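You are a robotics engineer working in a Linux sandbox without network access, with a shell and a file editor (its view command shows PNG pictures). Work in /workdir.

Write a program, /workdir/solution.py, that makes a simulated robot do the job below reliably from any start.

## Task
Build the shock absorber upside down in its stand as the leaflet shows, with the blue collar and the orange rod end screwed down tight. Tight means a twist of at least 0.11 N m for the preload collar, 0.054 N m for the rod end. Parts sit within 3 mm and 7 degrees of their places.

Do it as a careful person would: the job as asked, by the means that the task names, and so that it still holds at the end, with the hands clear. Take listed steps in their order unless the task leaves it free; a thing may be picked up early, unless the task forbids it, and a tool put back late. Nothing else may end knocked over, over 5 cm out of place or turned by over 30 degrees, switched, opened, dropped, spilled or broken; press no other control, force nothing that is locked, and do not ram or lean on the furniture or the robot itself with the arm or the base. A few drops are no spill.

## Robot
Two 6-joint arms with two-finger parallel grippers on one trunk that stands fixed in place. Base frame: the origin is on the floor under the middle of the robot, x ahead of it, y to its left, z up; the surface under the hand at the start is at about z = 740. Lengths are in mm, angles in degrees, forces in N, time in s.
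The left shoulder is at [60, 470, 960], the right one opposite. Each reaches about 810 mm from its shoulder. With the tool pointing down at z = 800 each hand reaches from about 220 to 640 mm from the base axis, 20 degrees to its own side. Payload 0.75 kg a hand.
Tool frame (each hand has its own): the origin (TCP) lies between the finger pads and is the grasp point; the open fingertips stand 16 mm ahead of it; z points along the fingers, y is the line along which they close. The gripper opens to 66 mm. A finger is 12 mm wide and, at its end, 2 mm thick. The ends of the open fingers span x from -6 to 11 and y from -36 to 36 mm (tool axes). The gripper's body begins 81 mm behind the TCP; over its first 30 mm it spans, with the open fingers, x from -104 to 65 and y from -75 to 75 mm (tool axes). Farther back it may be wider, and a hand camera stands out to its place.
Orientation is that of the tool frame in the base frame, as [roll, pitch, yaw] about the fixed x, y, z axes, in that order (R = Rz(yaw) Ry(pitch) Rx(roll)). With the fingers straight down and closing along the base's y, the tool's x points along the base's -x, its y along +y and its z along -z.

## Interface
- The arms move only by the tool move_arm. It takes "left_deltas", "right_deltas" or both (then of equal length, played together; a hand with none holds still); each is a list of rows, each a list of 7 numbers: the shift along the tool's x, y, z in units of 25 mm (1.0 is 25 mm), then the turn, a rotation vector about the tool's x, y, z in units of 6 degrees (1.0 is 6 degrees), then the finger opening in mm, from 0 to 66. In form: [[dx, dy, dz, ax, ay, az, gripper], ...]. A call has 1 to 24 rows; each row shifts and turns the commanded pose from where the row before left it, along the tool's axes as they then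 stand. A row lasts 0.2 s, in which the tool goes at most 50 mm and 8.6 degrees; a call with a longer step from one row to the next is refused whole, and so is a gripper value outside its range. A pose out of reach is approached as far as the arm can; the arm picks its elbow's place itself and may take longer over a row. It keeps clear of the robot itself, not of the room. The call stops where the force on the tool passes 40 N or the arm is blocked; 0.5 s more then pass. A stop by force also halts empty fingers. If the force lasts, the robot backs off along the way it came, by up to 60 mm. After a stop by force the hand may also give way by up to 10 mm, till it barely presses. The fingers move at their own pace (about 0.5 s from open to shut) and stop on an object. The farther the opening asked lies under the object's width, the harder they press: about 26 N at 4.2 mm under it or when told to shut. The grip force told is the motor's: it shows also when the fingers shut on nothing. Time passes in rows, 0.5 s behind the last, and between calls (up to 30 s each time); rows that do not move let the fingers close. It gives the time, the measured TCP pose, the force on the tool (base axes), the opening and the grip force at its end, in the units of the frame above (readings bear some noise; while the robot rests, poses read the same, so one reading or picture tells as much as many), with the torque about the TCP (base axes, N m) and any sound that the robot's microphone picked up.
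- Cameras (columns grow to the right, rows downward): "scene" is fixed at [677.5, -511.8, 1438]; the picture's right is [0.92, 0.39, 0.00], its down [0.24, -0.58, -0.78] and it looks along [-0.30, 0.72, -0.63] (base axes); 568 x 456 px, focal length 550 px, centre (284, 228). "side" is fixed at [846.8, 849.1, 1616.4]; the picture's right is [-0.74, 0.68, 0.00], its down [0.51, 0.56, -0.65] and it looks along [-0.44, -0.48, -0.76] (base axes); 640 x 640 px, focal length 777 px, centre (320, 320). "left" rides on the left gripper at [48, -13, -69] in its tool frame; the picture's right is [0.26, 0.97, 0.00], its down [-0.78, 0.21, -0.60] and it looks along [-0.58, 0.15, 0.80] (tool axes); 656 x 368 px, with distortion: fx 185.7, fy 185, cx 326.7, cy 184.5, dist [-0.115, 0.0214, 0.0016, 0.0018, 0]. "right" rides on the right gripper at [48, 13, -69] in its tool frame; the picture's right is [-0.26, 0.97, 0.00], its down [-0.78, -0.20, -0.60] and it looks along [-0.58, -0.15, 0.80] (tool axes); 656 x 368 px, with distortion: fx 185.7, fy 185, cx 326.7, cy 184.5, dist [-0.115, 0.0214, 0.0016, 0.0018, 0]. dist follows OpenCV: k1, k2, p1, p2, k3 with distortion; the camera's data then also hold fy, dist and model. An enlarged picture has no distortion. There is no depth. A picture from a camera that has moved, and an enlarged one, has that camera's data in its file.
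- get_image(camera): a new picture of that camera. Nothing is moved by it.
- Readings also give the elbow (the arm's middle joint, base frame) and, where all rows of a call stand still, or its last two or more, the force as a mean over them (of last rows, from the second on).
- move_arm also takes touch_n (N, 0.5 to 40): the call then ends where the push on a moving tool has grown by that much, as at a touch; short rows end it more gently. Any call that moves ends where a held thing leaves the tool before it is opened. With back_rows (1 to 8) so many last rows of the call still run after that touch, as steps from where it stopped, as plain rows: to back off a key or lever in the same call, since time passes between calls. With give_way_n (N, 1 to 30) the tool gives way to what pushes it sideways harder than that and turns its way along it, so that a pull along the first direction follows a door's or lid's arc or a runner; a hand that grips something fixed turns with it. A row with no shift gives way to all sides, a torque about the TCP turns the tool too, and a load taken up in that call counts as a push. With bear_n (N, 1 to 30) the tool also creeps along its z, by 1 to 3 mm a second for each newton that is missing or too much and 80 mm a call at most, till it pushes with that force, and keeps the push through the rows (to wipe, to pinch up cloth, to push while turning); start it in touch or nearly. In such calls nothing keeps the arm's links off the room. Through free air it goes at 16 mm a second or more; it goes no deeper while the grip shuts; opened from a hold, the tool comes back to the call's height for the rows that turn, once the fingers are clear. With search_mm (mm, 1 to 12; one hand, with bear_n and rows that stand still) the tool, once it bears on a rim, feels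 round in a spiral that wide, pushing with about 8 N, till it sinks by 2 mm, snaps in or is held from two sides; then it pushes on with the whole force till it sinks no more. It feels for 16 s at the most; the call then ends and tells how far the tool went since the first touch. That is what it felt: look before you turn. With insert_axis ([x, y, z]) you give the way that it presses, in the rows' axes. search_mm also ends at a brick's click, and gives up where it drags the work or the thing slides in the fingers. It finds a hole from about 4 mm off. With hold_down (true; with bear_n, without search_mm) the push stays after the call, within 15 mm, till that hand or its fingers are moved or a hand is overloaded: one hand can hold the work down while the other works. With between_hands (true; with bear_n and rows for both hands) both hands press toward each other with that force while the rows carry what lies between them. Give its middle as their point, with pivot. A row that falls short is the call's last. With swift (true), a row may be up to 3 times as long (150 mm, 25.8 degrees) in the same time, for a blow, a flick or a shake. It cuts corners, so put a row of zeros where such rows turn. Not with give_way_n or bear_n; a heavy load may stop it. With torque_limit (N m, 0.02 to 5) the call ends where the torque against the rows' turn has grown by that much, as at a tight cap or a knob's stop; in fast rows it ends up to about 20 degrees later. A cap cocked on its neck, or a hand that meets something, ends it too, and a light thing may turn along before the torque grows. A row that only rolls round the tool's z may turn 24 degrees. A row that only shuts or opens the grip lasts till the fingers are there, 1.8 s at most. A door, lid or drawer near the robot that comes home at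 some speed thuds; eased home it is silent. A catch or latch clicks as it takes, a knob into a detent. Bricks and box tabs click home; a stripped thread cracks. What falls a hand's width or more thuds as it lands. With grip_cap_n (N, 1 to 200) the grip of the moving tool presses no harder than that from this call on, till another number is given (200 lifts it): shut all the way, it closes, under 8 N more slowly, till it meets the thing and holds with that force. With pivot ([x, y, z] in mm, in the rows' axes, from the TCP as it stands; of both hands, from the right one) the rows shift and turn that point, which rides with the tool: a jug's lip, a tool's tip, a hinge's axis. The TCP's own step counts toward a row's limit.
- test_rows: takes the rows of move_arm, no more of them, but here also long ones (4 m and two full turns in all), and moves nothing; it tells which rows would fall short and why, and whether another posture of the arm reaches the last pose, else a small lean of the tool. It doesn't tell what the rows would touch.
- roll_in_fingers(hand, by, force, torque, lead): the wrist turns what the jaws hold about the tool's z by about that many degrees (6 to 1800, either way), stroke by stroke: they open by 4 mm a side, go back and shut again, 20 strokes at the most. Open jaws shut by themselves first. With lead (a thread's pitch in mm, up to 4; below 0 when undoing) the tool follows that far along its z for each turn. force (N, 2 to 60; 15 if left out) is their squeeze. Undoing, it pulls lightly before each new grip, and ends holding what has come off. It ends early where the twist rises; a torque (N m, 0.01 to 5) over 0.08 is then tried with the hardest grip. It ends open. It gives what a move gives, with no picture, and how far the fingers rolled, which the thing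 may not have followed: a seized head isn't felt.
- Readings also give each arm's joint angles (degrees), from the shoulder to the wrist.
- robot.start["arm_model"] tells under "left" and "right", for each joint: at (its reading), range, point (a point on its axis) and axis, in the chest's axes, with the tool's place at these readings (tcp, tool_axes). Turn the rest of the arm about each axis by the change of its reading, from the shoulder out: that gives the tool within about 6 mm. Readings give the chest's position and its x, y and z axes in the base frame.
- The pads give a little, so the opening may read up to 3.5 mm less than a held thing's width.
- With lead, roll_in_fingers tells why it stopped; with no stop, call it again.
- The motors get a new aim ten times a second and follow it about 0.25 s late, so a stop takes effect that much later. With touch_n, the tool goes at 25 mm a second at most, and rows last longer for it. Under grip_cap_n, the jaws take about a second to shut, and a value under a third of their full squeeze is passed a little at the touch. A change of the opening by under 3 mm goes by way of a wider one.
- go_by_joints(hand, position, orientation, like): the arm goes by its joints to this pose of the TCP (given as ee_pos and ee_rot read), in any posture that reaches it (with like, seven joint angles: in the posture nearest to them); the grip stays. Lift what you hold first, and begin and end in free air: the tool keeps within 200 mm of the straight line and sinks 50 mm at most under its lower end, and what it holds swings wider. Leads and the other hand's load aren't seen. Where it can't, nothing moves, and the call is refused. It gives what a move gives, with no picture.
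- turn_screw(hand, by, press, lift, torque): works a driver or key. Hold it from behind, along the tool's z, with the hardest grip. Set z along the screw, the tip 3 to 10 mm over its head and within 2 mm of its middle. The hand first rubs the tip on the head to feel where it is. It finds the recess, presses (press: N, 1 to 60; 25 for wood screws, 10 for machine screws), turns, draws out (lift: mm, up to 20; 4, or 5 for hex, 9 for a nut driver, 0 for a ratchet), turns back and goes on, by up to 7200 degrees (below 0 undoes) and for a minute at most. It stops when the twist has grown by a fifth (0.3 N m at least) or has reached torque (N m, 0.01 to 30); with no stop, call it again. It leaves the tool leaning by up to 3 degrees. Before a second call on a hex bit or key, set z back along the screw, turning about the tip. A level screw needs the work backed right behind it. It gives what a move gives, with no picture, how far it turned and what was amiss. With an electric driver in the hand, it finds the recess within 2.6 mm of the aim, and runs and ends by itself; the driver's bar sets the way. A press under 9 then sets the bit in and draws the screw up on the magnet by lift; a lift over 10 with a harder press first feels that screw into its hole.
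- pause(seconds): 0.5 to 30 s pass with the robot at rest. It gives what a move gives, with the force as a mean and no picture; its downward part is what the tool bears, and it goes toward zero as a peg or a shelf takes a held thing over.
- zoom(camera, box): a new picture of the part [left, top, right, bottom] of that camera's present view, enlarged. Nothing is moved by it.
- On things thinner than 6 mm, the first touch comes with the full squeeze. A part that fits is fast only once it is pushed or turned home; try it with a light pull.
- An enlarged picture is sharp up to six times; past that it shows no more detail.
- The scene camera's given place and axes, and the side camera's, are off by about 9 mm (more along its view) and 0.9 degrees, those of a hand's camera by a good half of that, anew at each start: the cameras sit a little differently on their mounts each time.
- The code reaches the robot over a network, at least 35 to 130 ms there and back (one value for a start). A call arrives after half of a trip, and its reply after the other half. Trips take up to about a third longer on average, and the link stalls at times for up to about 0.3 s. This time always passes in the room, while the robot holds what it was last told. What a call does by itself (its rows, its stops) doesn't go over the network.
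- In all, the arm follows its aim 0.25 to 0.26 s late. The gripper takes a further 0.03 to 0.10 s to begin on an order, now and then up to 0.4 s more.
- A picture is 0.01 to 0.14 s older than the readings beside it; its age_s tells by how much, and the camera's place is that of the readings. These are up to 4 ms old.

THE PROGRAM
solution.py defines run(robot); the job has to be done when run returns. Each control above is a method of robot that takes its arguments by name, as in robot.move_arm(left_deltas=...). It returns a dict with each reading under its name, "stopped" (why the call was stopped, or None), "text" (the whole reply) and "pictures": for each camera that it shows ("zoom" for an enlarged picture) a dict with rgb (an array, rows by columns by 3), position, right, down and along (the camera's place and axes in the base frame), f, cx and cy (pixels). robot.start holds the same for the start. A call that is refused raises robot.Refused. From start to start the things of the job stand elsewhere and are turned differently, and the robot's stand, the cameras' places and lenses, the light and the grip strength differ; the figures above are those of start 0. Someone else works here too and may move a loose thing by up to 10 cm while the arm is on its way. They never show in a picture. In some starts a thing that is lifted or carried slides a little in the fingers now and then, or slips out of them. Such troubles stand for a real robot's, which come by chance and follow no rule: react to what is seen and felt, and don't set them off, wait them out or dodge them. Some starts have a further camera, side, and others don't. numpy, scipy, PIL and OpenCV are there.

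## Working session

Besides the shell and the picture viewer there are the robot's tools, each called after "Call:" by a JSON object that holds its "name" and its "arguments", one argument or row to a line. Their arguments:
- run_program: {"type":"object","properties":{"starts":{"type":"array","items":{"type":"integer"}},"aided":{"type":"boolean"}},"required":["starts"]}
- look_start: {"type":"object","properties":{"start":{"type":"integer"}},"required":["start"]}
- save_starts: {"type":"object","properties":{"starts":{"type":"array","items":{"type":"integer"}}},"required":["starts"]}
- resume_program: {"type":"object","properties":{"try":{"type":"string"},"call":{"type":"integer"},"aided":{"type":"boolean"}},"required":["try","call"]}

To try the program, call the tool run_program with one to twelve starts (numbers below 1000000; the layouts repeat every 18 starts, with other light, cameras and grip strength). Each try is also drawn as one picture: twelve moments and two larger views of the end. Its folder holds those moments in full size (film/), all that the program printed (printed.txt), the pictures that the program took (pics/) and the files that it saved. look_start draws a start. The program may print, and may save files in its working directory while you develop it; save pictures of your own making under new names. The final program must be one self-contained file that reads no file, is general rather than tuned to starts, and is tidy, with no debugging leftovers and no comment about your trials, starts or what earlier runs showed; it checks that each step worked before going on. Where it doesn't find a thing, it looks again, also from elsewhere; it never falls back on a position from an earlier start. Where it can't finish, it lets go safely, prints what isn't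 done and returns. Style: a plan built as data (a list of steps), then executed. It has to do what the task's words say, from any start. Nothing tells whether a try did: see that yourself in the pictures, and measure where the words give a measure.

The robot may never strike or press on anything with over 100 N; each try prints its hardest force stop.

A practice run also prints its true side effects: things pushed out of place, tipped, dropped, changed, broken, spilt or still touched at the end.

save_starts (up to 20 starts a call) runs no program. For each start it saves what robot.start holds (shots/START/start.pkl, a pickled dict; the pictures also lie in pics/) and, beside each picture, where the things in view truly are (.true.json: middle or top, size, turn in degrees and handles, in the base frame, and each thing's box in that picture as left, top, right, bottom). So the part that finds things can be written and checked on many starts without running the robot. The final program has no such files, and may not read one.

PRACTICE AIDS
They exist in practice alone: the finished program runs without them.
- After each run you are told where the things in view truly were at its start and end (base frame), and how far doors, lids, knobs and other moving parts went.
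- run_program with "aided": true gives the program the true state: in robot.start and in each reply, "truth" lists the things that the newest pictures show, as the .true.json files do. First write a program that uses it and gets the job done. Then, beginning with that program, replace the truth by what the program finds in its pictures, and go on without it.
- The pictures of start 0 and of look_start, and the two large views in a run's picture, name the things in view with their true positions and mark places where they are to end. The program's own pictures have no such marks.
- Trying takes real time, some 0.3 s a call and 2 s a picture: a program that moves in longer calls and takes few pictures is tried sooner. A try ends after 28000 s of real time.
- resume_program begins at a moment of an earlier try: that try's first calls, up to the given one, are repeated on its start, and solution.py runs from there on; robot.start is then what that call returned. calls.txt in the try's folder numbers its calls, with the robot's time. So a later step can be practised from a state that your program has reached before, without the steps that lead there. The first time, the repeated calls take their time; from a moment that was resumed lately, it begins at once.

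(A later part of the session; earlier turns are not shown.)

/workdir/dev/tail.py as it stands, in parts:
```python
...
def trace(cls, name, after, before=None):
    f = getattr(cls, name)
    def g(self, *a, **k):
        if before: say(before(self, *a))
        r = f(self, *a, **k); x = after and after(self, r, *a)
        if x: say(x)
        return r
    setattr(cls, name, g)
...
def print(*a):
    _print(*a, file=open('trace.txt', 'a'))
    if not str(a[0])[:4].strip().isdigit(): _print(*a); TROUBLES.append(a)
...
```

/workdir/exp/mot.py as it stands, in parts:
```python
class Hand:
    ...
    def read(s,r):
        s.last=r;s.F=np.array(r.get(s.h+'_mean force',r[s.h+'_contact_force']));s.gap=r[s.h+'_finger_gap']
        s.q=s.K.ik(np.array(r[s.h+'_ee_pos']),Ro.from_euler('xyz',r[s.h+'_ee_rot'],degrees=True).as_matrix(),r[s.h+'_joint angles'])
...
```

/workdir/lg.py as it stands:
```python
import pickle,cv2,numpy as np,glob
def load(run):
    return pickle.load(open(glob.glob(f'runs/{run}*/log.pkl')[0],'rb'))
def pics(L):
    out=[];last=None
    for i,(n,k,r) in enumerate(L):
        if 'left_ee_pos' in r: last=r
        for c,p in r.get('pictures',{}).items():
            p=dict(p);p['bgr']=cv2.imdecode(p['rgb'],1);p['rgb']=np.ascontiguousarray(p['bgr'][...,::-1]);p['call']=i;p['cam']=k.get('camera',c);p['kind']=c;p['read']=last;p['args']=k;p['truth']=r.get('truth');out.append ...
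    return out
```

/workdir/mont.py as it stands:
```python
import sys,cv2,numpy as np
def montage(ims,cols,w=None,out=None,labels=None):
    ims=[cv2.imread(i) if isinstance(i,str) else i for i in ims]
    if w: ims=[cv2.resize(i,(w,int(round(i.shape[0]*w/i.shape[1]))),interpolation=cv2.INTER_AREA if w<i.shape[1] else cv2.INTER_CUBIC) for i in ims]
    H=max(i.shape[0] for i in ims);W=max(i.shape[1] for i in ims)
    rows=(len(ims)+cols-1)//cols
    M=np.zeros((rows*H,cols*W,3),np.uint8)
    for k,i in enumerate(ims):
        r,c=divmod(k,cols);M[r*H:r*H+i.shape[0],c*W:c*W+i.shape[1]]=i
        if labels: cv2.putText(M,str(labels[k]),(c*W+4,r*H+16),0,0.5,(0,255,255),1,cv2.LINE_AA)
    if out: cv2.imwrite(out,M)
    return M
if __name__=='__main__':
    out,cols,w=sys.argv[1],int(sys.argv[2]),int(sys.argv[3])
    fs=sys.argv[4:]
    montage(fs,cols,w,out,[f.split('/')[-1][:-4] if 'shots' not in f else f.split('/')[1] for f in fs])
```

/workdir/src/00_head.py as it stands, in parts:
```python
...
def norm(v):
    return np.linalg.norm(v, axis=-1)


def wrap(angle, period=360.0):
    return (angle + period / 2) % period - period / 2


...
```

```bash
cd /workdir/dev; export OMP_NUM_THREADS=1 OPENBLAS_NUM_THREADS=1; mkdir -p ../snap; cp -r ../src ../snap/src025
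cat > sum.py <<'E'
from lib import *
import re
for d in sorted(glob.glob(f'/workdir/runs/{sys.argv[1]}_start*'),key=lambda d:int(d.split('start')[1])):
    s=int(d.split('start')[1]);tr=open(d+'/trace.txt').read().split('\n');L=pickle.load(open(d+'/log.pkl','rb'))
    print(f"== {s} L{s%18} real {L[-1][2]['real']-L[0][2]['real']:.0f} grip {max(l[2].get('left_grasp_force',0) for l in L):.0f}",[l for l in tr if 'STEP' in l][-1].split()[-1],[l[12:] for l in tr if 'offsets' in l])
    last='0'
    for l in tr:
        if l[:4].strip().isdigit():
            last=l[:4]
            if '!!' in l: print('  ',l[:170])
        elif l and 'is built' not in l: print('  ',last,'TROUBLE',l[:100])
    if 'truth' in L[0][2]:
        for n in ('preload collar','rod end'):
            i=[k for k,l in enumerate(tr) if 'leave '+n in l]
            if i:
                j=[l for l in tr[i[-1]:] if 'wind True' in l]
                if j: print('   ',n,'short by',wrap(float(j[0].split('rel ')[1].split()[0])-float(tr[i[-1]].split('rel ')[1].split()[0])),' '.join(j[0].split()[-9:]))
        T={}
        for i,(n,k,r) in enumerate(L):
            for t in r.get('truth',[]):
                o=T.get(t['name']);T[t['name']]=(i,t)
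                if o and 'left_ee_pos' in r and norm(np.array(t['centre'])-o[1]['centre'])>12:
                    near=min(norm(np.array(t['centre'])-r[h+'_ee_pos'])+1000*(r[h+'_grasp_force']<5) for h in ('left','right'))
                    if near>70: print('    MOVED',t['name'],o[0],o[1]['centre'],'->',i,t['centre'],t.get('tilt'))
E
python sum.py 025
```

```text
== 72 L0 real 2448 grip 25 cpu=115 [' [-1.  -0.2  0.6  2.3 -1.   1.8] [-0.2  0.4  0.8  0.4 -0.6 -1.2]']
    427 TROUBLE put the spring seat on: the spring seat does not go into its place
    preload collar short by 0.0 -21:0.06/14 -13:0.17/14 -5:0.14/14 2:0.25/14 5:0.29/11 8:0.20/12 11:0.27/17 13:0.34/14 16:0.41/13
    rod end short by -1.0 102:-0.04/5 110:0.03/4 117:0.05/6 125:0.07/7 133:0.10/9 136:0.12/6 139:0.16/9 141:0.25/5 144:0.31/8
    MOVED print support scrap 100 [608.0, 68.0, 747.0] -> 100 [640.0, 89.0, 745.0] 0
    MOVED print support scrap 100 [640.0, 89.0, 745.0] -> 101 [608.0, 68.0, 747.0] 0
    MOVED print support scrap 152 [608.0, 68.0, 747.0] -> 152 [640.0, 89.0, 745.0] 0
    MOVED print support scrap 155 [640.0, 89.0, 745.0] -> 156 [608.0, 68.0, 747.0] 0
    MOVED print support scrap 183 [608.0, 68.0, 747.0] -> 183 [640.0, 89.0, 745.0] 0
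    MOVED print support scrap 185 [640.0, 89.0, 745.0] -> 186 [608.0, 68.0, 747.0] 0
    MOVED bump stop 266 [320.0, -178.0, 745.0] -> 267 [253.0, -203.0, 745.0] 0
    MOVED print support scrap 318 [608.0, 68.0, 747.0] -> 318 [640.0, 89.0, 745.0] 0
    MOVED print support scrap 321 [640.0, 89.0, 745.0] -> 322 [608.0, 68.0, 747.0] 0
    MOVED print support scrap 344 [608.0, 68.0, 747.0] -> 344 [640.0, 89.0, 745.0] 0
    MOVED print support scrap 346 [640.0, 89.0, 745.0] -> 347 [608.0, 68.0, 747.0] 0
    MOVED print support scrap 347 [608.0, 68.0, 747.0] -> 347 [640.0, 89.0, 745.0] 0
    MOVED print support scrap 348 [640.0, 89.0, 745.0] -> 349 [608.0, 68.0, 747.0] 0
    MOVED print support scrap 349 [608.0, 68.0, 747.0] -> 349 [640.0, 89.0, 745.0] 0
    MOVED print support scrap 349 [640.0, 89.0, 745.0] -> 350 [608.0, 68.0, 747.0] 0
    MOVED print support scrap 350 [608.0, 68.0, 747.0] -> 350 [640.0, 89.0, 745.0] 0
    MOVED print support scrap 351 [640.0, 89.0, 745.0] -> 352 [608.0, 68.0, 747.0] 0
    MOVED print support scrap 352 [608.0, 68.0, 747.0] -> 352 [640.0, 89.0, 745.0] 0
    MOVED print support scrap 352 [640.0, 89.0, 745.0] -> 353 [608.0, 68.0, 747.0] 0
    MOVED print support scrap 353 [608.0, 68.0, 747.0] -> 353 [640.0, 89.0, 745.0] 0
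    MOVED print support scrap 353 [640.0, 89.0, 745.0] -> 354 [608.0, 68.0, 747.0] 0
    MOVED print support scrap 354 [608.0, 68.0, 747.0] -> 354 [640.0, 89.0, 745.0] 0
    MOVED print support scrap 354 [640.0, 89.0, 745.0] -> 355 [608.0, 68.0, 747.0] 0
    MOVED print support scrap 355 [608.0, 68.0, 747.0] -> 355 [640.0, 89.0, 745.0] 0
    MOVED print support scrap 355 [640.0, 89.0, 745.0] -> 356 [608.0, 68.0, 747.0] 0
    MOVED print support scrap 356 [608.0, 68.0, 747.0] -> 356 [640.0, 89.0, 745.0] 0
    MOVED print support scrap 356 [640.0, 89.0, 745.0] -> 357 [608.0, 68.0, 747.0] 0
    MOVED print support scrap 357 [608.0, 68.0, 747.0] -> 357 [640.0, 89.0, 745.0] 0
    MOVED print support scrap 358 [640.0, 89.0, 745.0] -> 359 [608.0, 68.0, 747.0] 0
    MOVED print support scrap 359 [608.0, 68.0, 747.0] -> 359 [640.0, 89.0, 745.0] 0
    MOVED print support scrap 359 [640.0, 89.0, 745.0] -> 360 [608.0, 68.0, 747.0] 0
    MOVED print support scrap 360 [608.0, 68.0, 747.0] -> 360 [640.0, 89.0, 745.0] 0
    MOVED print support scrap 361 [640.0, 89.0, 745.0] -> 362 [608.0, 68.0, 747.0] 0
    MOVED print support scrap 412 [608.0, 68.0, 747.0] -> 412 [640.0, 89.0, 745.0] 0
    MOVED print support scrap 415 [640.0, 89.0, 745.0] -> 416 [608.0, 68.0, 747.0] 0
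    MOVED print support scrap 421 [608.0, 68.0, 747.0] -> 421 [640.0, 89.0, 745.0] 0
    MOVED print support scrap 421 [640.0, 89.0, 745.0] -> 422 [608.0, 68.0, 747.0] 0
    MOVED print support scrap 422 [608.0, 68.0, 747.0] -> 422 [640.0, 89.0, 745.0] 0
    MOVED print support scrap 423 [640.0, 89.0, 745.0] -> 424 [608.0, 68.0, 747.0] 0
    MOVED print support scrap 424 [608.0, 68.0, 747.0] -> 424 [640.0, 89.0, 745.0] 0
    MOVED print support scrap 424 [640.0, 89.0, 745.0] -> 425 [608.0, 68.0, 747.0] 0
    MOVED print support scrap 425 [608.0, 68.0, 747.0] -> 425 [640.0, 89.0, 745.0] 0
    MOVED print support scrap 425 [640.0, 89.0, 745.0] -> 426 [608.0, 68.0, 747.0] 0
    MOVED print support scrap 426 [608.0, 68.0, 747.0] -> 426 [640.0, 89.0, 745.0] 0
    MOVED print support scrap 426 [640.0, 89.0, 745.0] -> 427 [608.0, 68.0, 747.0] 0
    MOVED print support scrap 427 [608.0, 68.0, 747.0] -> 427 [640.0, 89.0, 745.0] 0
    MOVED spring seat 427 [362.0, 136.0, 756.0] -> 428 [370.0, 144.0, 746.0] 0
    MOVED print support scrap 427 [640.0, 89.0, 745.0] -> 428 [608.0, 68.0, 747.0] 0
    MOVED print support scrap 428 [608.0, 68.0, 747.0] -> 428 [640.0, 89.0, 745.0] 0
    MOVED print support scrap 428 [640.0, 89.0, 745.0] -> 429 [608.0, 68.0, 747.0] 0
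    MOVED print support scrap 432 [608.0, 68.0, 747.0] -> 432 [640.0, 89.0, 745.0] 0
    MOVED print support scrap 433 [640.0, 89.0, 745.0] -> 434 [608.0, 68.0, 747.0] 0
    MOVED print support scrap 434 [608.0, 68.0, 747.0] -> 434 [640.0, 89.0, 745.0] 0
    MOVED print support scrap 434 [640.0, 89.0, 745.0] -> 435 [608.0, 68.0, 747.0] 0
    MOVED print support scrap 435 [608.0, 68.0, 747.0] -> 435 [640.0, 89.0, 745.0] 0
    MOVED print support scrap 436 [640.0, 89.0, 745.0] -> 437 [608.0, 68.0, 747.0] 0
    MOVED print support scrap 437 [608.0, 68.0, 747.0] -> 437 [640.0, 89.0, 745.0] 0
    MOVED print support scrap 437 [640.0, 89.0, 745.0] -> 438 [608.0, 68.0, 747.0] 0
    MOVED print support scrap 438 [608.0, 68.0, 747.0] -> 438 [640.0, 89.0, 745.0] 0
    MOVED print support scrap 438 [640.0, 89.0, 745.0] -> 439 [608.0, 68.0, 747.0] 0
    MOVED print support scrap 439 [608.0, 68.0, 747.0] -> 439 [640.0, 89.0, 745.0] 0
    MOVED print support scrap 439 [640.0, 89.0, 745.0] -> 440 [608.0, 68.0, 747.0] 0
    MOVED print support scrap 440 [608.0, 68.0, 747.0] -> 440 [640.0, 89.0, 745.0] 0
    MOVED print support scrap 441 [640.0, 89.0, 745.0] -> 442 [608.0, 68.0, 747.0] 0
    MOVED print support scrap 442 [608.0, 68.0, 747.0] -> 442 [640.0, 89.0, 745.0] 0
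    MOVED print support scrap 442 [640.0, 89.0, 745.0] -> 443 [608.0, 68.0, 747.0] 0
    MOVED print support scrap 443 [608.0, 68.0, 747.0] -> 443 [640.0, 89.0, 745.0] 0
    MOVED print support scrap 444 [640.0, 89.0, 745.0] -> 445 [608.0, 68.0, 747.0] 0
== 73 L1 real 1712 grip 22 cpu=106 [' [-1.   0.1  0.2  4.   2.7  3.5] [-0.5 -0.5  0.7  1.9  1.8  0.4]']
    322    !! right hand out of reach, approached as far as the arm can: row 12 (row 12: the arm would meet the robot's body; short by 5.0 mm and 1.0 degrees)
    323    !! right hand out of reach, approached as far as the arm can: row 1 (row 1: the arm would meet the robot's body; short by 26.0 mm and 1.0 degrees)
    323 TROUBLE put the coil spring on: the right arm was stopped: it fell short
    338    !! right hand out of reach, approached as far as the arm can: row 1 (row 1: the arm would meet the robot's body; short by 26.0 mm and 1.0 degrees)
    338 TROUBLE put the coil spring on: the right arm was stopped: it fell short
    353    !! right hand out of reach, approached as far as the arm can: row 1 (row 1: the arm would meet the robot's body; short by 26.0 mm and 1.0 degrees)
    353 TROUBLE put the coil spring on: the right arm was stopped: it fell short
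    368    !! right hand out of reach, approached as far as the arm can: row 1 (row 1: the arm would meet the robot's body; short by 27.0 mm and 1.0 degrees)
    368 TROUBLE put the coil spring on: the right arm was stopped: it fell short
    378    !! left hand out of reach, approached as far as the arm can: row 1 (row 1: the arm would meet the robot's body; short by 16.0 mm and 0.0 degrees)
    378 TROUBLE put the coil spring on: the left arm was stopped: it fell short
    379 TROUBLE Not done: put the coil spring on; put the spring seat on; put the rod end on; screw the rod end tigh
    preload collar short by 0.0 11:0.24/14 15:0.24/14 18:0.20/12 21:0.14/18 24:0.18/15 27:0.13/16 34:0.28/15 37:0.36/15 39:0.41/16
    MOVED print support scrap 100 [658.0, -32.0, 747.0] -> 100 [690.0, -11.0, 745.0] 0
    MOVED print support scrap 100 [690.0, -11.0, 745.0] -> 101 [658.0, -32.0, 747.0] 0
    MOVED print support scrap 101 [658.0, -32.0, 747.0] -> 101 [690.0, -11.0, 745.0] 0
    MOVED print support scrap 103 [690.0, -11.0, 745.0] -> 104 [658.0, -32.0, 747.0] 0
    MOVED print support scrap 104 [658.0, -32.0, 747.0] -> 104 [690.0, -11.0, 745.0] 0
    MOVED print support scrap 104 [690.0, -11.0, 745.0] -> 105 [658.0, -32.0, 747.0] 0
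    MOVED print support scrap 105 [658.0, -32.0, 747.0] -> 105 [690.0, -11.0, 745.0] 0
    MOVED print support scrap 105 [690.0, -11.0, 745.0] -> 106 [658.0, -32.0, 747.0] 0
    MOVED print support scrap 106 [658.0, -32.0, 747.0] -> 106 [690.0, -11.0, 745.0] 0
    MOVED print support scrap 107 [690.0, -11.0, 745.0] -> 108 [658.0, -32.0, 747.0] 0
    MOVED print support scrap 108 [658.0, -32.0, 747.0] -> 108 [690.0, -11.0, 745.0] 0
    MOVED print support scrap 108 [690.0, -11.0, 745.0] -> 109 [658.0, -32.0, 747.0] 0
    MOVED print support scrap 109 [658.0, -32.0, 747.0] -> 109 [690.0, -11.0, 745.0] 0
    MOVED print support scrap 109 [690.0, -11.0, 745.0] -> 110 [658.0, -32.0, 747.0] 0
    MOVED print support scrap 110 [658.0, -32.0, 747.0] -> 110 [690.0, -11.0, 745.0] 0
    MOVED print support scrap 110 [690.0, -11.0, 745.0] -> 111 [658.0, -32.0, 747.0] 0
    MOVED print support scrap 111 [658.0, -32.0, 747.0] -> 111 [690.0, -11.0, 745.0] 0
    MOVED print support scrap 111 [690.0, -11.0, 745.0] -> 112 [658.0, -32.0, 747.0] 0
    MOVED print support scrap 112 [658.0, -32.0, 747.0] -> 112 [690.0, -11.0, 745.0] 0
    MOVED print support scrap 112 [690.0, -11.0, 745.0] -> 113 [658.0, -32.0, 747.0] 0
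    MOVED print support scrap 113 [658.0, -32.0, 747.0] -> 113 [690.0, -11.0, 745.0] 0
    MOVED print support scrap 113 [690.0, -11.0, 745.0] -> 114 [658.0, -32.0, 747.0] 0
    MOVED print support scrap 114 [658.0, -32.0, 747.0] -> 114 [690.0, -11.0, 745.0] 0
    MOVED print support scrap 114 [690.0, -11.0, 745.0] -> 115 [658.0, -32.0, 747.0] 0
    MOVED print support scrap 115 [658.0, -32.0, 747.0] -> 115 [690.0, -11.0, 745.0] 0
    MOVED print support scrap 115 [690.0, -11.0, 745.0] -> 116 [658.0, -32.0, 747.0] 0
    MOVED print support scrap 116 [658.0, -32.0, 747.0] -> 116 [690.0, -11.0, 745.0] 0
    MOVED print support scrap 116 [690.0, -11.0, 745.0] -> 117 [658.0, -32.0, 747.0] 0
    MOVED print support scrap 117 [658.0, -32.0, 747.0] -> 117 [690.0, -11.0, 745.0] 0
    MOVED print support scrap 118 [690.0, -11.0, 745.0] -> 119 [658.0, -32.0, 747.0] 0
    MOVED print support scrap 119 [658.0, -32.0, 747.0] -> 119 [690.0, -11.0, 745.0] 0
    MOVED print support scrap 119 [690.0, -11.0, 745.0] -> 120 [658.0, -32.0, 747.0] 0
    MOVED print support scrap 120 [658.0, -32.0, 747.0] -> 120 [690.0, -11.0, 745.0] 0
    MOVED print support scrap 120 [690.0, -11.0, 745.0] -> 121 [658.0, -32.0, 747.0] 0
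    MOVED print support scrap 121 [658.0, -32.0, 747.0] -> 121 [690.0, -11.0, 745.0] 0
    MOVED print support scrap 121 [690.0, -11.0, 745.0] -> 122 [658.0, -32.0, 747.0] 0
    MOVED print support scrap 122 [658.0, -32.0, 747.0] -> 122 [690.0, -11.0, 745.0] 0
    MOVED print support scrap 122 [690.0, -11.0, 745.0] -> 123 [658.0, -32.0, 747.0] 0
    MOVED print support scrap 123 [658.0, -32.0, 747.0] -> 123 [690.0, -11.0, 745.0] 0
    MOVED print support scrap 123 [690.0, -11.0, 745.0] -> 124 [658.0, -32.0, 747.0] 0
    MOVED print support scrap 124 [658.0, -32.0, 747.0] -> 124 [690.0, -11.0, 745.0] 0
    MOVED print support scrap 126 [690.0, -11.0, 745.0] -> 127 [658.0, -32.0, 747.0] 0
    MOVED coil spring 141 [371.0, -18.0, 753.0] -> 142 [368.0, -43.0, 753.0] 90
    MOVED print support scrap 144 [658.0, -32.0, 747.0] -> 144 [690.0, -11.0, 745.0] 0
    MOVED print support scrap 144 [690.0, -11.0, 745.0] -> 145 [658.0, -32.0, 747.0] 0
    MOVED print support scrap 145 [658.0, -32.0, 747.0] -> 145 [690.0, -11.0, 745.0] 0
    MOVED print support scrap 148 [690.0, -11.0, 745.0] -> 149 [658.0, -32.0, 747.0] 0
    MOVED print support scrap 149 [658.0, -32.0, 747.0] -> 149 [690.0, -11.0, 745.0] 0
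    MOVED print support scrap 149 [690.0, -11.0, 745.0] -> 150 [658.0, -32.0, 747.0] 0
    MOVED print support scrap 150 [658.0, -32.0, 747.0] -> 150 [690.0, -11.0, 745.0] 0
    MOVED print support scrap 151 [690.0, -11.0, 745.0] -> 152 [658.0, -32.0, 747.0] 0
    MOVED print support scrap 152 [658.0, -32.0, 747.0] -> 152 [690.0, -11.0, 745.0] 0
    MOVED print support scrap 152 [690.0, -11.0, 745.0] -> 153 [658.0, -32.0, 747.0] 0
    MOVED print support scrap 153 [658.0, -32.0, 747.0] -> 153 [690.0, -11.0, 745.0] 0
    MOVED print support scrap 153 [690.0, -11.0, 745.0] -> 154 [658.0, -32.0, 747.0] 0
    MOVED print support scrap 154 [658.0, -32.0, 747.0] -> 154 [690.0, -11.0, 745.0] 0
    MOVED print support scrap 154 [690.0, -11.0, 745.0] -> 155 [658.0, -32.0, 747.0] 0
    MOVED print support scrap 155 [658.0, -32.0, 747.0] -> 155 [690.0, -11.0, 745.0] 0
    MOVED print support scrap 155 [690.0, -11.0, 745.0] -> 156 [658.0, -32.0, 747.0] 0
    MOVED print support scrap 156 [658.0, -32.0, 747.0] -> 156 [690.0, -11.0, 745.0] 0
    MOVED print support scrap 156 [690.0, -11.0, 745.0] -> 157 [658.0, -32.0, 747.0] 0
    MOVED print support scrap 157 [658.0, -32.0, 747.0] -> 157 [690.0, -11.0, 745.0] 0
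    MOVED print support scrap 157 [690.0, -11.0, 745.0] -> 158 [658.0, -32.0, 747.0] 0
    MOVED print support scrap 158 [658.0, -32.0, 747.0] -> 158 [690.0, -11.0, 745.0] 0
    MOVED print support scrap 158 [690.0, -11.0, 745.0] -> 159 [658.0, -32.0, 747.0] 0
    MOVED print support scrap 159 [658.0, -32.0, 747.0] -> 159 [690.0, -11.0, 745.0] 0
    MOVED print support scrap 159 [690.0, -11.0, 745.0] -> 160 [658.0, -32.0, 747.0] 0
    MOVED print support scrap 160 [658.0, -32.0, 747.0] -> 160 [690.0, -11.0, 745.0] 0
    MOVED print support scrap 160 [690.0, -11.0, 745.0] -> 161 [658.0, -32.0, 747.0] 0
    MOVED print support scrap 161 [658.0, -32.0, 747.0] -> 161 [690.0, -11.0, 745.0] 0
    MOVED print support scrap 161 [690.0, -11.0, 745.0] -> 162 [658.0, -32.0, 747.0] 0
    MOVED print support scrap 162 [658.0, -32.0, 747.0] -> 162 [690.0, -11.0, 745.0] 0
    MOVED print support scrap 162 [690.0, -11.0, 745.0] -> 163 [658.0, -32.0, 747.0] 0
    MOVED print support scrap 163 [658.0, -32.0, 747.0] -> 163 [690.0, -11.0, 745.0] 0
    MOVED print support scrap 163 [690.0, -11.0, 745.0] -> 164 [658.0, -32.0, 747.0] 0
    MOVED print support scrap 164 [658.0, -32.0, 747.0] -> 164 [690.0, -11.0, 745.0] 0
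    MOVED print support scrap 164 [690.0, -11.0, 745.0] -> 165 [658.0, -32.0, 747.0] 0
    MOVED print support scrap 165 [658.0, -32.0, 747.0] -> 165 [690.0, -11.0, 745.0] 0
    MOVED print support scrap 165 [690.0, -11.0, 745.0] -> 166 [658.0, -32.0, 747.0] 0
    MOVED print support scrap 166 [658.0, -32.0, 747.0] -> 166 [690.0, -11.0, 745.0] 0
    MOVED print support scrap 167 [690.0, -11.0, 745.0] -> 168 [658.0, -32.0, 747.0] 0
    MOVED print support scrap 168 [658.0, -32.0, 747.0] -> 168 [690.0, -11.0, 745.0] 0
< truncated lines 170-7497 >
...[608.0, -83.0, 747.0] 0
    MOVED print support scrap 804 [608.0, -83.0, 747.0] -> 804 [640.0, -61.0, 745.0] 0
    MOVED print support scrap 804 [640.0, -61.0, 745.0] -> 805 [608.0, -83.0, 747.0] 0
    MOVED print support scrap 805 [608.0, -83.0, 747.0] -> 805 [640.0, -61.0, 745.0] 0
    MOVED print support scrap 805 [640.0, -61.0, 745.0] -> 806 [608.0, -83.0, 747.0] 0
    MOVED print support scrap 806 [608.0, -83.0, 747.0] -> 806 [640.0, -61.0, 745.0] 0
    MOVED print support scrap 806 [640.0, -61.0, 745.0] -> 807 [608.0, -83.0, 747.0] 0
    MOVED print support scrap 807 [608.0, -83.0, 747.0] -> 807 [640.0, -61.0, 745.0] 0
    MOVED print support scrap 807 [640.0, -61.0, 745.0] -> 808 [608.0, -83.0, 747.0] 0
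    MOVED print support scrap 808 [608.0, -83.0, 747.0] -> 808 [640.0, -61.0, 745.0] 0
    MOVED print support scrap 808 [640.0, -61.0, 745.0] -> 809 [608.0, -83.0, 747.0] 0
    MOVED print support scrap 809 [608.0, -83.0, 747.0] -> 809 [640.0, -61.0, 745.0] 0
    MOVED print support scrap 811 [640.0, -61.0, 745.0] -> 812 [608.0, -83.0, 747.0] 0
    MOVED print support scrap 812 [608.0, -83.0, 747.0] -> 812 [640.0, -61.0, 745.0] 0
    MOVED print support scrap 812 [640.0, -61.0, 745.0] -> 813 [608.0, -83.0, 747.0] 0
    MOVED print support scrap 813 [608.0, -83.0, 747.0] -> 813 [640.0, -61.0, 745.0] 0
    MOVED print support scrap 813 [640.0, -61.0, 745.0] -> 814 [608.0, -83.0, 747.0] 0
    MOVED print support scrap 814 [608.0, -83.0, 747.0] -> 814 [640.0, -61.0, 745.0] 0
    MOVED print support scrap 814 [640.0, -61.0, 745.0] -> 815 [608.0, -83.0, 747.0] 0
    MOVED print support scrap 815 [608.0, -83.0, 747.0] -> 815 [640.0, -61.0, 745.0] 0
    MOVED print support scrap 815 [640.0, -61.0, 745.0] -> 816 [608.0, -83.0, 747.0] 0
    MOVED print support scrap 816 [608.0, -83.0, 747.0] -> 816 [640.0, -61.0, 745.0] 0
    MOVED print support scrap 816 [640.0, -61.0, 745.0] -> 817 [608.0, -83.0, 747.0] 0
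    MOVED print support scrap 817 [608.0, -83.0, 747.0] -> 817 [640.0, -61.0, 745.0] 0
    MOVED print support scrap 817 [640.0, -61.0, 745.0] -> 818 [608.0, -83.0, 747.0] 0
    MOVED print support scrap 818 [608.0, -83.0, 747.0] -> 818 [640.0, -61.0, 745.0] 0
    MOVED print support scrap 818 [640.0, -61.0, 745.0] -> 819 [608.0, -83.0, 747.0] 0
    MOVED print support scrap 819 [608.0, -83.0, 747.0] -> 819 [640.0, -61.0, 745.0] 0
    MOVED print support scrap 820 [640.0, -61.0, 745.0] -> 821 [608.0, -83.0, 747.0] 0
    MOVED print support scrap 821 [608.0, -83.0, 747.0] -> 821 [640.0, -61.0, 745.0] 0
    MOVED print support scrap 821 [640.0, -61.0, 745.0] -> 822 [608.0, -83.0, 747.0] 0
    MOVED print support scrap 822 [608.0, -83.0, 747.0] -> 822 [640.0, -61.0, 745.0] 0
    MOVED print support scrap 823 [640.0, -61.0, 745.0] -> 824 [608.0, -83.0, 747.0] 0
    MOVED print support scrap 824 [608.0, -83.0, 747.0] -> 824 [640.0, -61.0, 745.0] 0
    MOVED print support scrap 825 [640.0, -61.0, 745.0] -> 826 [608.0, -83.0, 747.0] 0
    MOVED print support scrap 826 [608.0, -83.0, 747.0] -> 826 [640.0, -61.0, 745.0] 0
    MOVED print support scrap 827 [640.0, -61.0, 745.0] -> 828 [608.0, -83.0, 747.0] 0
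    MOVED print support scrap 828 [608.0, -83.0, 747.0] -> 828 [640.0, -61.0, 745.0] 0
    MOVED print support scrap 829 [640.0, -61.0, 745.0] -> 830 [608.0, -83.0, 747.0] 0
    MOVED print support scrap 830 [608.0, -83.0, 747.0] -> 830 [640.0, -61.0, 745.0] 0
    MOVED print support scrap 831 [640.0, -61.0, 745.0] -> 832 [608.0, -83.0, 747.0] 0
    MOVED print support scrap 832 [608.0, -83.0, 747.0] -> 832 [640.0, -61.0, 745.0] 0
    MOVED print support scrap 833 [640.0, -61.0, 745.0] -> 834 [608.0, -83.0, 747.0] 0
    MOVED print support scrap 834 [608.0, -83.0, 747.0] -> 834 [640.0, -61.0, 745.0] 0
    MOVED print support scrap 835 [640.0, -61.0, 745.0] -> 836 [608.0, -83.0, 747.0] 0
    MOVED print support scrap 836 [608.0, -83.0, 747.0] -> 836 [640.0, -61.0, 745.0] 0
    MOVED print support scrap 837 [640.0, -61.0, 745.0] -> 838 [608.0, -83.0, 747.0] 0
    MOVED print support scrap 838 [608.0, -83.0, 747.0] -> 838 [640.0, -61.0, 745.0] 0
    MOVED print support scrap 838 [640.0, -61.0, 745.0] -> 839 [608.0, -83.0, 747.0] 0
    MOVED print support scrap 839 [608.0, -83.0, 747.0] -> 839 [640.0, -61.0, 745.0] 0
    MOVED print support scrap 839 [640.0, -61.0, 745.0] -> 840 [608.0, -83.0, 747.0] 0
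    MOVED print support scrap 840 [608.0, -83.0, 747.0] -> 840 [640.0, -61.0, 745.0] 0
    MOVED print support scrap 840 [640.0, -61.0, 745.0] -> 841 [608.0, -83.0, 747.0] 0
    MOVED print support scrap 841 [608.0, -83.0, 747.0] -> 841 [640.0, -61.0, 745.0] 0
== 89 L17 real 991 grip 24 cpu=105 [' [-0.4  0.2 -0.5 -1.4 -3.7  0.8] [-1.  -1.7  3.1 -0.6 -2.5 -3.5]']
    155 TROUBLE put the preload collar on: the preload collar is not where it was
    195    !! left hand out of reach, approached as far as the arm can: row 2 (row 2: the arm would meet the robot's body; short by 4.0 mm and 0.0 degrees)
    197    !! left hand out of reach, approached as far as the arm can: row 2 (row 2: the arm would meet the robot's body; short by 4.0 mm and 0.0 degrees)
    197 TROUBLE put the preload collar on: the left arm was stopped: it fell short
    202    !! left hand out of reach, approached as far as the arm can: row 2 (row 2: the arm would meet the robot's body; short by 4.0 mm and 0.0 degrees)
    204    !! left hand out of reach, approached as far as the arm can: row 1 (row 1: the arm would meet the robot's body; short by 5.0 mm and 1.0 degrees)
    204 TROUBLE put the preload collar on: the left arm was stopped: it fell short
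    209    !! left hand out of reach, approached as far as the arm can: row 2 (row 2: the arm would meet the robot's body; short by 4.0 mm and 0.0 degrees)
    211    !! left hand out of reach, approached as far as the arm can: row 1 (row 1: the arm would meet the robot's body; short by 3.0 mm and 0.0 degrees)
    211 TROUBLE put the preload collar on: the left arm was stopped: it fell short
    216    !! left hand out of reach, approached as far as the arm can: row 2 (row 2: the arm would meet the robot's body; short by 12.0 mm and 0.0 degrees)
    218    !! left hand out of reach, approached as far as the arm can: row 2 (row 2: the arm would meet the robot's body; short by 4.0 mm and 0.0 degrees)
    218 TROUBLE put the preload collar on: the left arm was stopped: it fell short
    219 TROUBLE Not done: put the preload collar on; screw the preload collar tight; put the bump stop on; put the c
    MOVED print support scrap 7 [558.0, 17.0, 747.0] -> 7 [590.0, 39.0, 745.0] 0
    MOVED print support scrap 7 [590.0, 39.0, 745.0] -> 8 [558.0, 17.0, 747.0] 0
    MOVED print support scrap 8 [558.0, 17.0, 747.0] -> 8 [590.0, 39.0, 745.0] 0
    MOVED print support scrap 9 [590.0, 39.0, 745.0] -> 10 [558.0, 17.0, 747.0] 0
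    MOVED print support scrap 10 [558.0, 17.0, 747.0] -> 10 [590.0, 39.0, 745.0] 0
    MOVED print support scrap 11 [590.0, 39.0, 745.0] -> 12 [558.0, 17.0, 747.0] 0
    MOVED print support scrap 12 [558.0, 17.0, 747.0] -> 12 [590.0, 39.0, 745.0] 0
    MOVED print support scrap 15 [590.0, 39.0, 745.0] -> 24 [558.0, 17.0, 747.0] 0
    MOVED print support scrap 79 [558.0, 17.0, 747.0] -> 79 [590.0, 39.0, 745.0] 0
    MOVED print support scrap 81 [590.0, 39.0, 745.0] -> 82 [558.0, 17.0, 747.0] 0
    MOVED print support scrap 82 [558.0, 17.0, 747.0] -> 82 [590.0, 39.0, 745.0] 0
    MOVED print support scrap 83 [590.0, 39.0, 745.0] -> 84 [558.0, 17.0, 747.0] 0
    MOVED print support scrap 84 [558.0, 17.0, 747.0] -> 84 [590.0, 39.0, 745.0] 0
    MOVED print support scrap 84 [590.0, 39.0, 745.0] -> 85 [558.0, 17.0, 747.0] 0
    MOVED print support scrap 85 [558.0, 17.0, 747.0] -> 85 [590.0, 39.0, 745.0] 0
    MOVED print support scrap 86 [590.0, 39.0, 745.0] -> 87 [558.0, 17.0, 747.0] 0
    MOVED print support scrap 87 [558.0, 17.0, 747.0] -> 87 [590.0, 39.0, 745.0] 0
    MOVED print support scrap 87 [590.0, 39.0, 745.0] -> 88 [558.0, 17.0, 747.0] 0
    MOVED print support scrap 88 [558.0, 17.0, 747.0] -> 88 [590.0, 39.0, 745.0] 0
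    MOVED print support scrap 88 [590.0, 39.0, 745.0] -> 89 [558.0, 17.0, 747.0] 0
    MOVED print support scrap 89 [558.0, 17.0, 747.0] -> 89 [590.0, 39.0, 745.0] 0
    MOVED print support scrap 89 [590.0, 39.0, 745.0] -> 90 [558.0, 17.0, 747.0] 0
    MOVED print support scrap 90 [558.0, 17.0, 747.0] -> 90 [590.0, 39.0, 745.0] 0
    MOVED print support scrap 91 [590.0, 39.0, 745.0] -> 92 [558.0, 17.0, 747.0] 0
    MOVED print support scrap 92 [558.0, 17.0, 747.0] -> 92 [590.0, 39.0, 745.0] 0
    MOVED print support scrap 92 [590.0, 39.0, 745.0] -> 93 [558.0, 17.0, 747.0] 0
    MOVED print support scrap 93 [558.0, 17.0, 747.0] -> 93 [590.0, 39.0, 745.0] 0
    MOVED print support scrap 93 [590.0, 39.0, 745.0] -> 94 [558.0, 17.0, 747.0] 0
    MOVED print support scrap 94 [558.0, 17.0, 747.0] -> 94 [590.0, 39.0, 745.0] 0
    MOVED print support scrap 94 [590.0, 39.0, 745.0] -> 95 [558.0, 17.0, 747.0] 0
    MOVED print support scrap 95 [558.0, 17.0, 747.0] -> 95 [590.0, 39.0, 745.0] 0
    MOVED print support scrap 95 [590.0, 39.0, 745.0] -> 96 [558.0, 17.0, 747.0] 0
    MOVED print support scrap 96 [558.0, 17.0, 747.0] -> 96 [590.0, 39.0, 745.0] 0
    MOVED print support scrap 96 [590.0, 39.0, 745.0] -> 97 [558.0, 17.0, 747.0] 0
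    MOVED print support scrap 97 [558.0, 17.0, 747.0] -> 97 [590.0, 39.0, 745.0] 0
    MOVED print support scrap 97 [590.0, 39.0, 745.0] -> 98 [558.0, 17.0, 747.0] 0
    MOVED print support scrap 98 [558.0, 17.0, 747.0] -> 98 [590.0, 39.0, 745.0] 0
    MOVED print support scrap 98 [590.0, 39.0, 745.0] -> 99 [558.0, 17.0, 747.0] 0
    MOVED print support scrap 99 [558.0, 17.0, 747.0] -> 99 [590.0, 39.0, 745.0] 0
    MOVED print support scrap 99 [590.0, 39.0, 745.0] -> 100 [558.0, 17.0, 747.0] 0
    MOVED print support scrap 100 [558.0, 17.0, 747.0] -> 100 [590.0, 39.0, 745.0] 0
    MOVED print support scrap 101 [590.0, 39.0, 745.0] -> 102 [558.0, 17.0, 747.0] 0
    MOVED print support scrap 118 [558.0, 17.0, 747.0] -> 118 [590.0, 39.0, 745.0] 0
    MOVED print support scrap 118 [590.0, 39.0, 745.0] -> 119 [558.0, 17.0, 747.0] 0
    MOVED print support scrap 119 [558.0, 17.0, 747.0] -> 119 [590.0, 39.0, 745.0] 0
    MOVED print support scrap 121 [590.0, 39.0, 745.0] -> 122 [558.0, 17.0, 747.0] 0
    MOVED print support scrap 122 [558.0, 17.0, 747.0] -> 122 [590.0, 39.0, 745.0] 0
    MOVED print support scrap 122 [590.0, 39.0, 745.0] -> 123 [558.0, 17.0, 747.0] 0
    MOVED print support scrap 123 [558.0, 17.0, 747.0] -> 123 [590.0, 39.0, 745.0] 0
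    MOVED print support scrap 123 [590.0, 39.0, 745.0] -> 124 [558.0, 17.0, 747.0] 0
    MOVED print support scrap 124 [558.0, 17.0, 747.0] -> 124 [590.0, 39.0, 745.0] 0
    MOVED print support scrap 124 [590.0, 39.0, 745.0] -> 125 [558.0, 17.0, 747.0] 0
    MOVED print support scrap 125 [558.0, 17.0, 747.0] -> 125 [590.0, 39.0, 745.0] 0
    MOVED print support scrap 126 [590.0, 39.0, 745.0] -> 127 [558.0, 17.0, 747.0] 0
    MOVED print support scrap 127 [558.0, 17.0, 747.0] -> 127 [590.0, 39.0, 745.0] 0
    MOVED print support scrap 127 [590.0, 39.0, 745.0] -> 128 [558.0, 17.0, 747.0] 0
    MOVED print support scrap 128 [558.0, 17.0, 747.0] -> 128 [590.0, 39.0, 745.0] 0
    MOVED print support scrap 128 [590.0, 39.0, 745.0] -> 129 [558.0, 17.0, 747.0] 0
    MOVED print support scrap 129 [558.0, 17.0, 747.0] -> 129 [590.0, 39.0, 745.0] 0
    MOVED print support scrap 129 [590.0, 39.0, 745.0] -> 130 [558.0, 17.0, 747.0] 0
    MOVED print support scrap 130 [558.0, 17.0, 747.0] -> 130 [590.0, 39.0, 745.0] 0
    MOVED print support scrap 130 [590.0, 39.0, 745.0] -> 131 [558.0, 17.0, 747.0] 0
    MOVED print support scrap 131 [558.0, 17.0, 747.0] -> 131 [590.0, 39.0, 745.0] 0
    MOVED print support scrap 131 [590.0, 39.0, 745.0] -> 132 [558.0, 17.0, 747.0] 0
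    MOVED print support scrap 132 [558.0, 17.0, 747.0] -> 132 [590.0, 39.0, 745.0] 0
    MOVED print support scrap 132 [590.0, 39.0, 745.0] -> 133 [558.0, 17.0, 747.0] 0
    MOVED print support scrap 133 [558.0, 17.0, 747.0] -> 133 [590.0, 39.0, 745.0] 0
    MOVED print support scrap 133 [590.0, 39.0, 745.0] -> 134 [558.0, 17.0, 747.0] 0
    MOVED print support scrap 134 [558.0, 17.0, 747.0] -> 134 [590.0, 39.0, 745.0] 0
    MOVED print support scrap 134 [590.0, 39.0, 745.0] -> 135 [558.0, 17.0, 747.0] 0
    MOVED print support scrap 135 [558.0, 17.0, 747.0] -> 135 [590.0, 39.0, 745.0] 0
    MOVED print support scrap 135 [590.0, 39.0, 745.0] -> 136 [558.0, 17.0, 747.0] 0
    MOVED print support scrap 136 [558.0, 17.0, 747.0] -> 136 [590.0, 39.0, 745.0] 0
    MOVED print support scrap 136 [590.0, 39.0, 745.0] -> 137 [558.0, 17.0, 747.0] 0
    MOVED print support scrap 137 [558.0, 17.0, 747.0] -> 137 [590.0, 39.0, 745.0] 0
    MOVED print support scrap 137 [590.0, 39.0, 745.0] -> 138 [558.0, 17.0, 747.0] 0
    MOVED print support scrap 138 [558.0, 17.0, 747.0] -> 138 [590.0, 39.0, 745.0] 0
    MOVED print support scrap 138 [590.0, 39.0, 745.0] -> 139 [558.0, 17.0, 747.0] 0
    MOVED print support scrap 139 [558.0, 17.0, 747.0] -> 139 [590.0, 39.0, 745.0] 0
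    MOVED print support scrap 139 [590.0, 39.0, 745.0] -> 140 [558.0, 17.0, 747.0] 0
    MOVED print support scrap 140 [558.0, 17.0, 747.0] -> 140 [590.0, 39.0, 745.0] 0
    MOVED print support scrap 140 [590.0, 39.0, 745.0] -> 141 [558.0, 17.0, 747.0] 0
    MOVED print support scrap 141 [558.0, 17.0, 747.0] -> 141 [590.0, 39.0, 745.0] 0
    MOVED print support scrap 142 [590.0, 39.0, 745.0] -> 143 [558.0, 17.0, 747.0] 0
    MOVED print support scrap 143 [558.0, 17.0, 747.0] -> 143 [590.0, 39.0, 745.0] 0
    MOVED print support scrap 143 [590.0, 39.0, 745.0] -> 144 [558.0, 17.0, 747.0] 0
    MOVED print support scrap 144 [558.0, 17.0, 747.0] -> 144 [590.0, 39.0, 745.0] 0
    MOVED print support scrap 144 [590.0, 39.0, 745.0] -> 145 [558.0, 17.0, 747.0] 0
    MOVED print support scrap 146 [558.0, 17.0, 747.0] -> 146 [590.0, 39.0, 745.0] 0
    MOVED print support scrap 148 [590.0, 39.0, 745.0] -> 149 [558.0, 17.0, 747.0] 0
    MOVED preload collar 152 [232.0, -50.0, 744.0] -> 153 [208.0, 28.0, 745.0] 0
    MOVED print support scrap 157 [558.0, 17.0, 747.0] -> 157 [590.0, 39.0, 745.0] 0
    MOVED print support scrap 157 [590.0, 39.0, 745.0] -> 158 [558.0, 17.0, 747.0] 0
    MOVED print support scrap 158 [558.0, 17.0, 747.0] -> 158 [590.0, 39.0, 745.0] 0
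    MOVED print support scrap 160 [590.0, 39.0, 745.0] -> 161 [558.0, 17.0, 747.0] 0
    MOVED print support scrap 161 [558.0, 17.0, 747.0] -> 161 [590.0, 39.0, 745.0] 0
    MOVED print support scrap 163 [590.0, 39.0, 745.0] -> 164 [558.0, 17.0, 747.0] 0
    MOVED print support scrap 164 [558.0, 17.0, 747.0] -> 164 [590.0, 39.0, 745.0] 0
    MOVED print support scrap 166 [590.0, 39.0, 745.0] -> 170 [558.0, 17.0, 747.0] 0
    MOVED print support scrap 173 [558.0, 17.0, 747.0] -> 173 [590.0, 39.0, 745.0] 0
```

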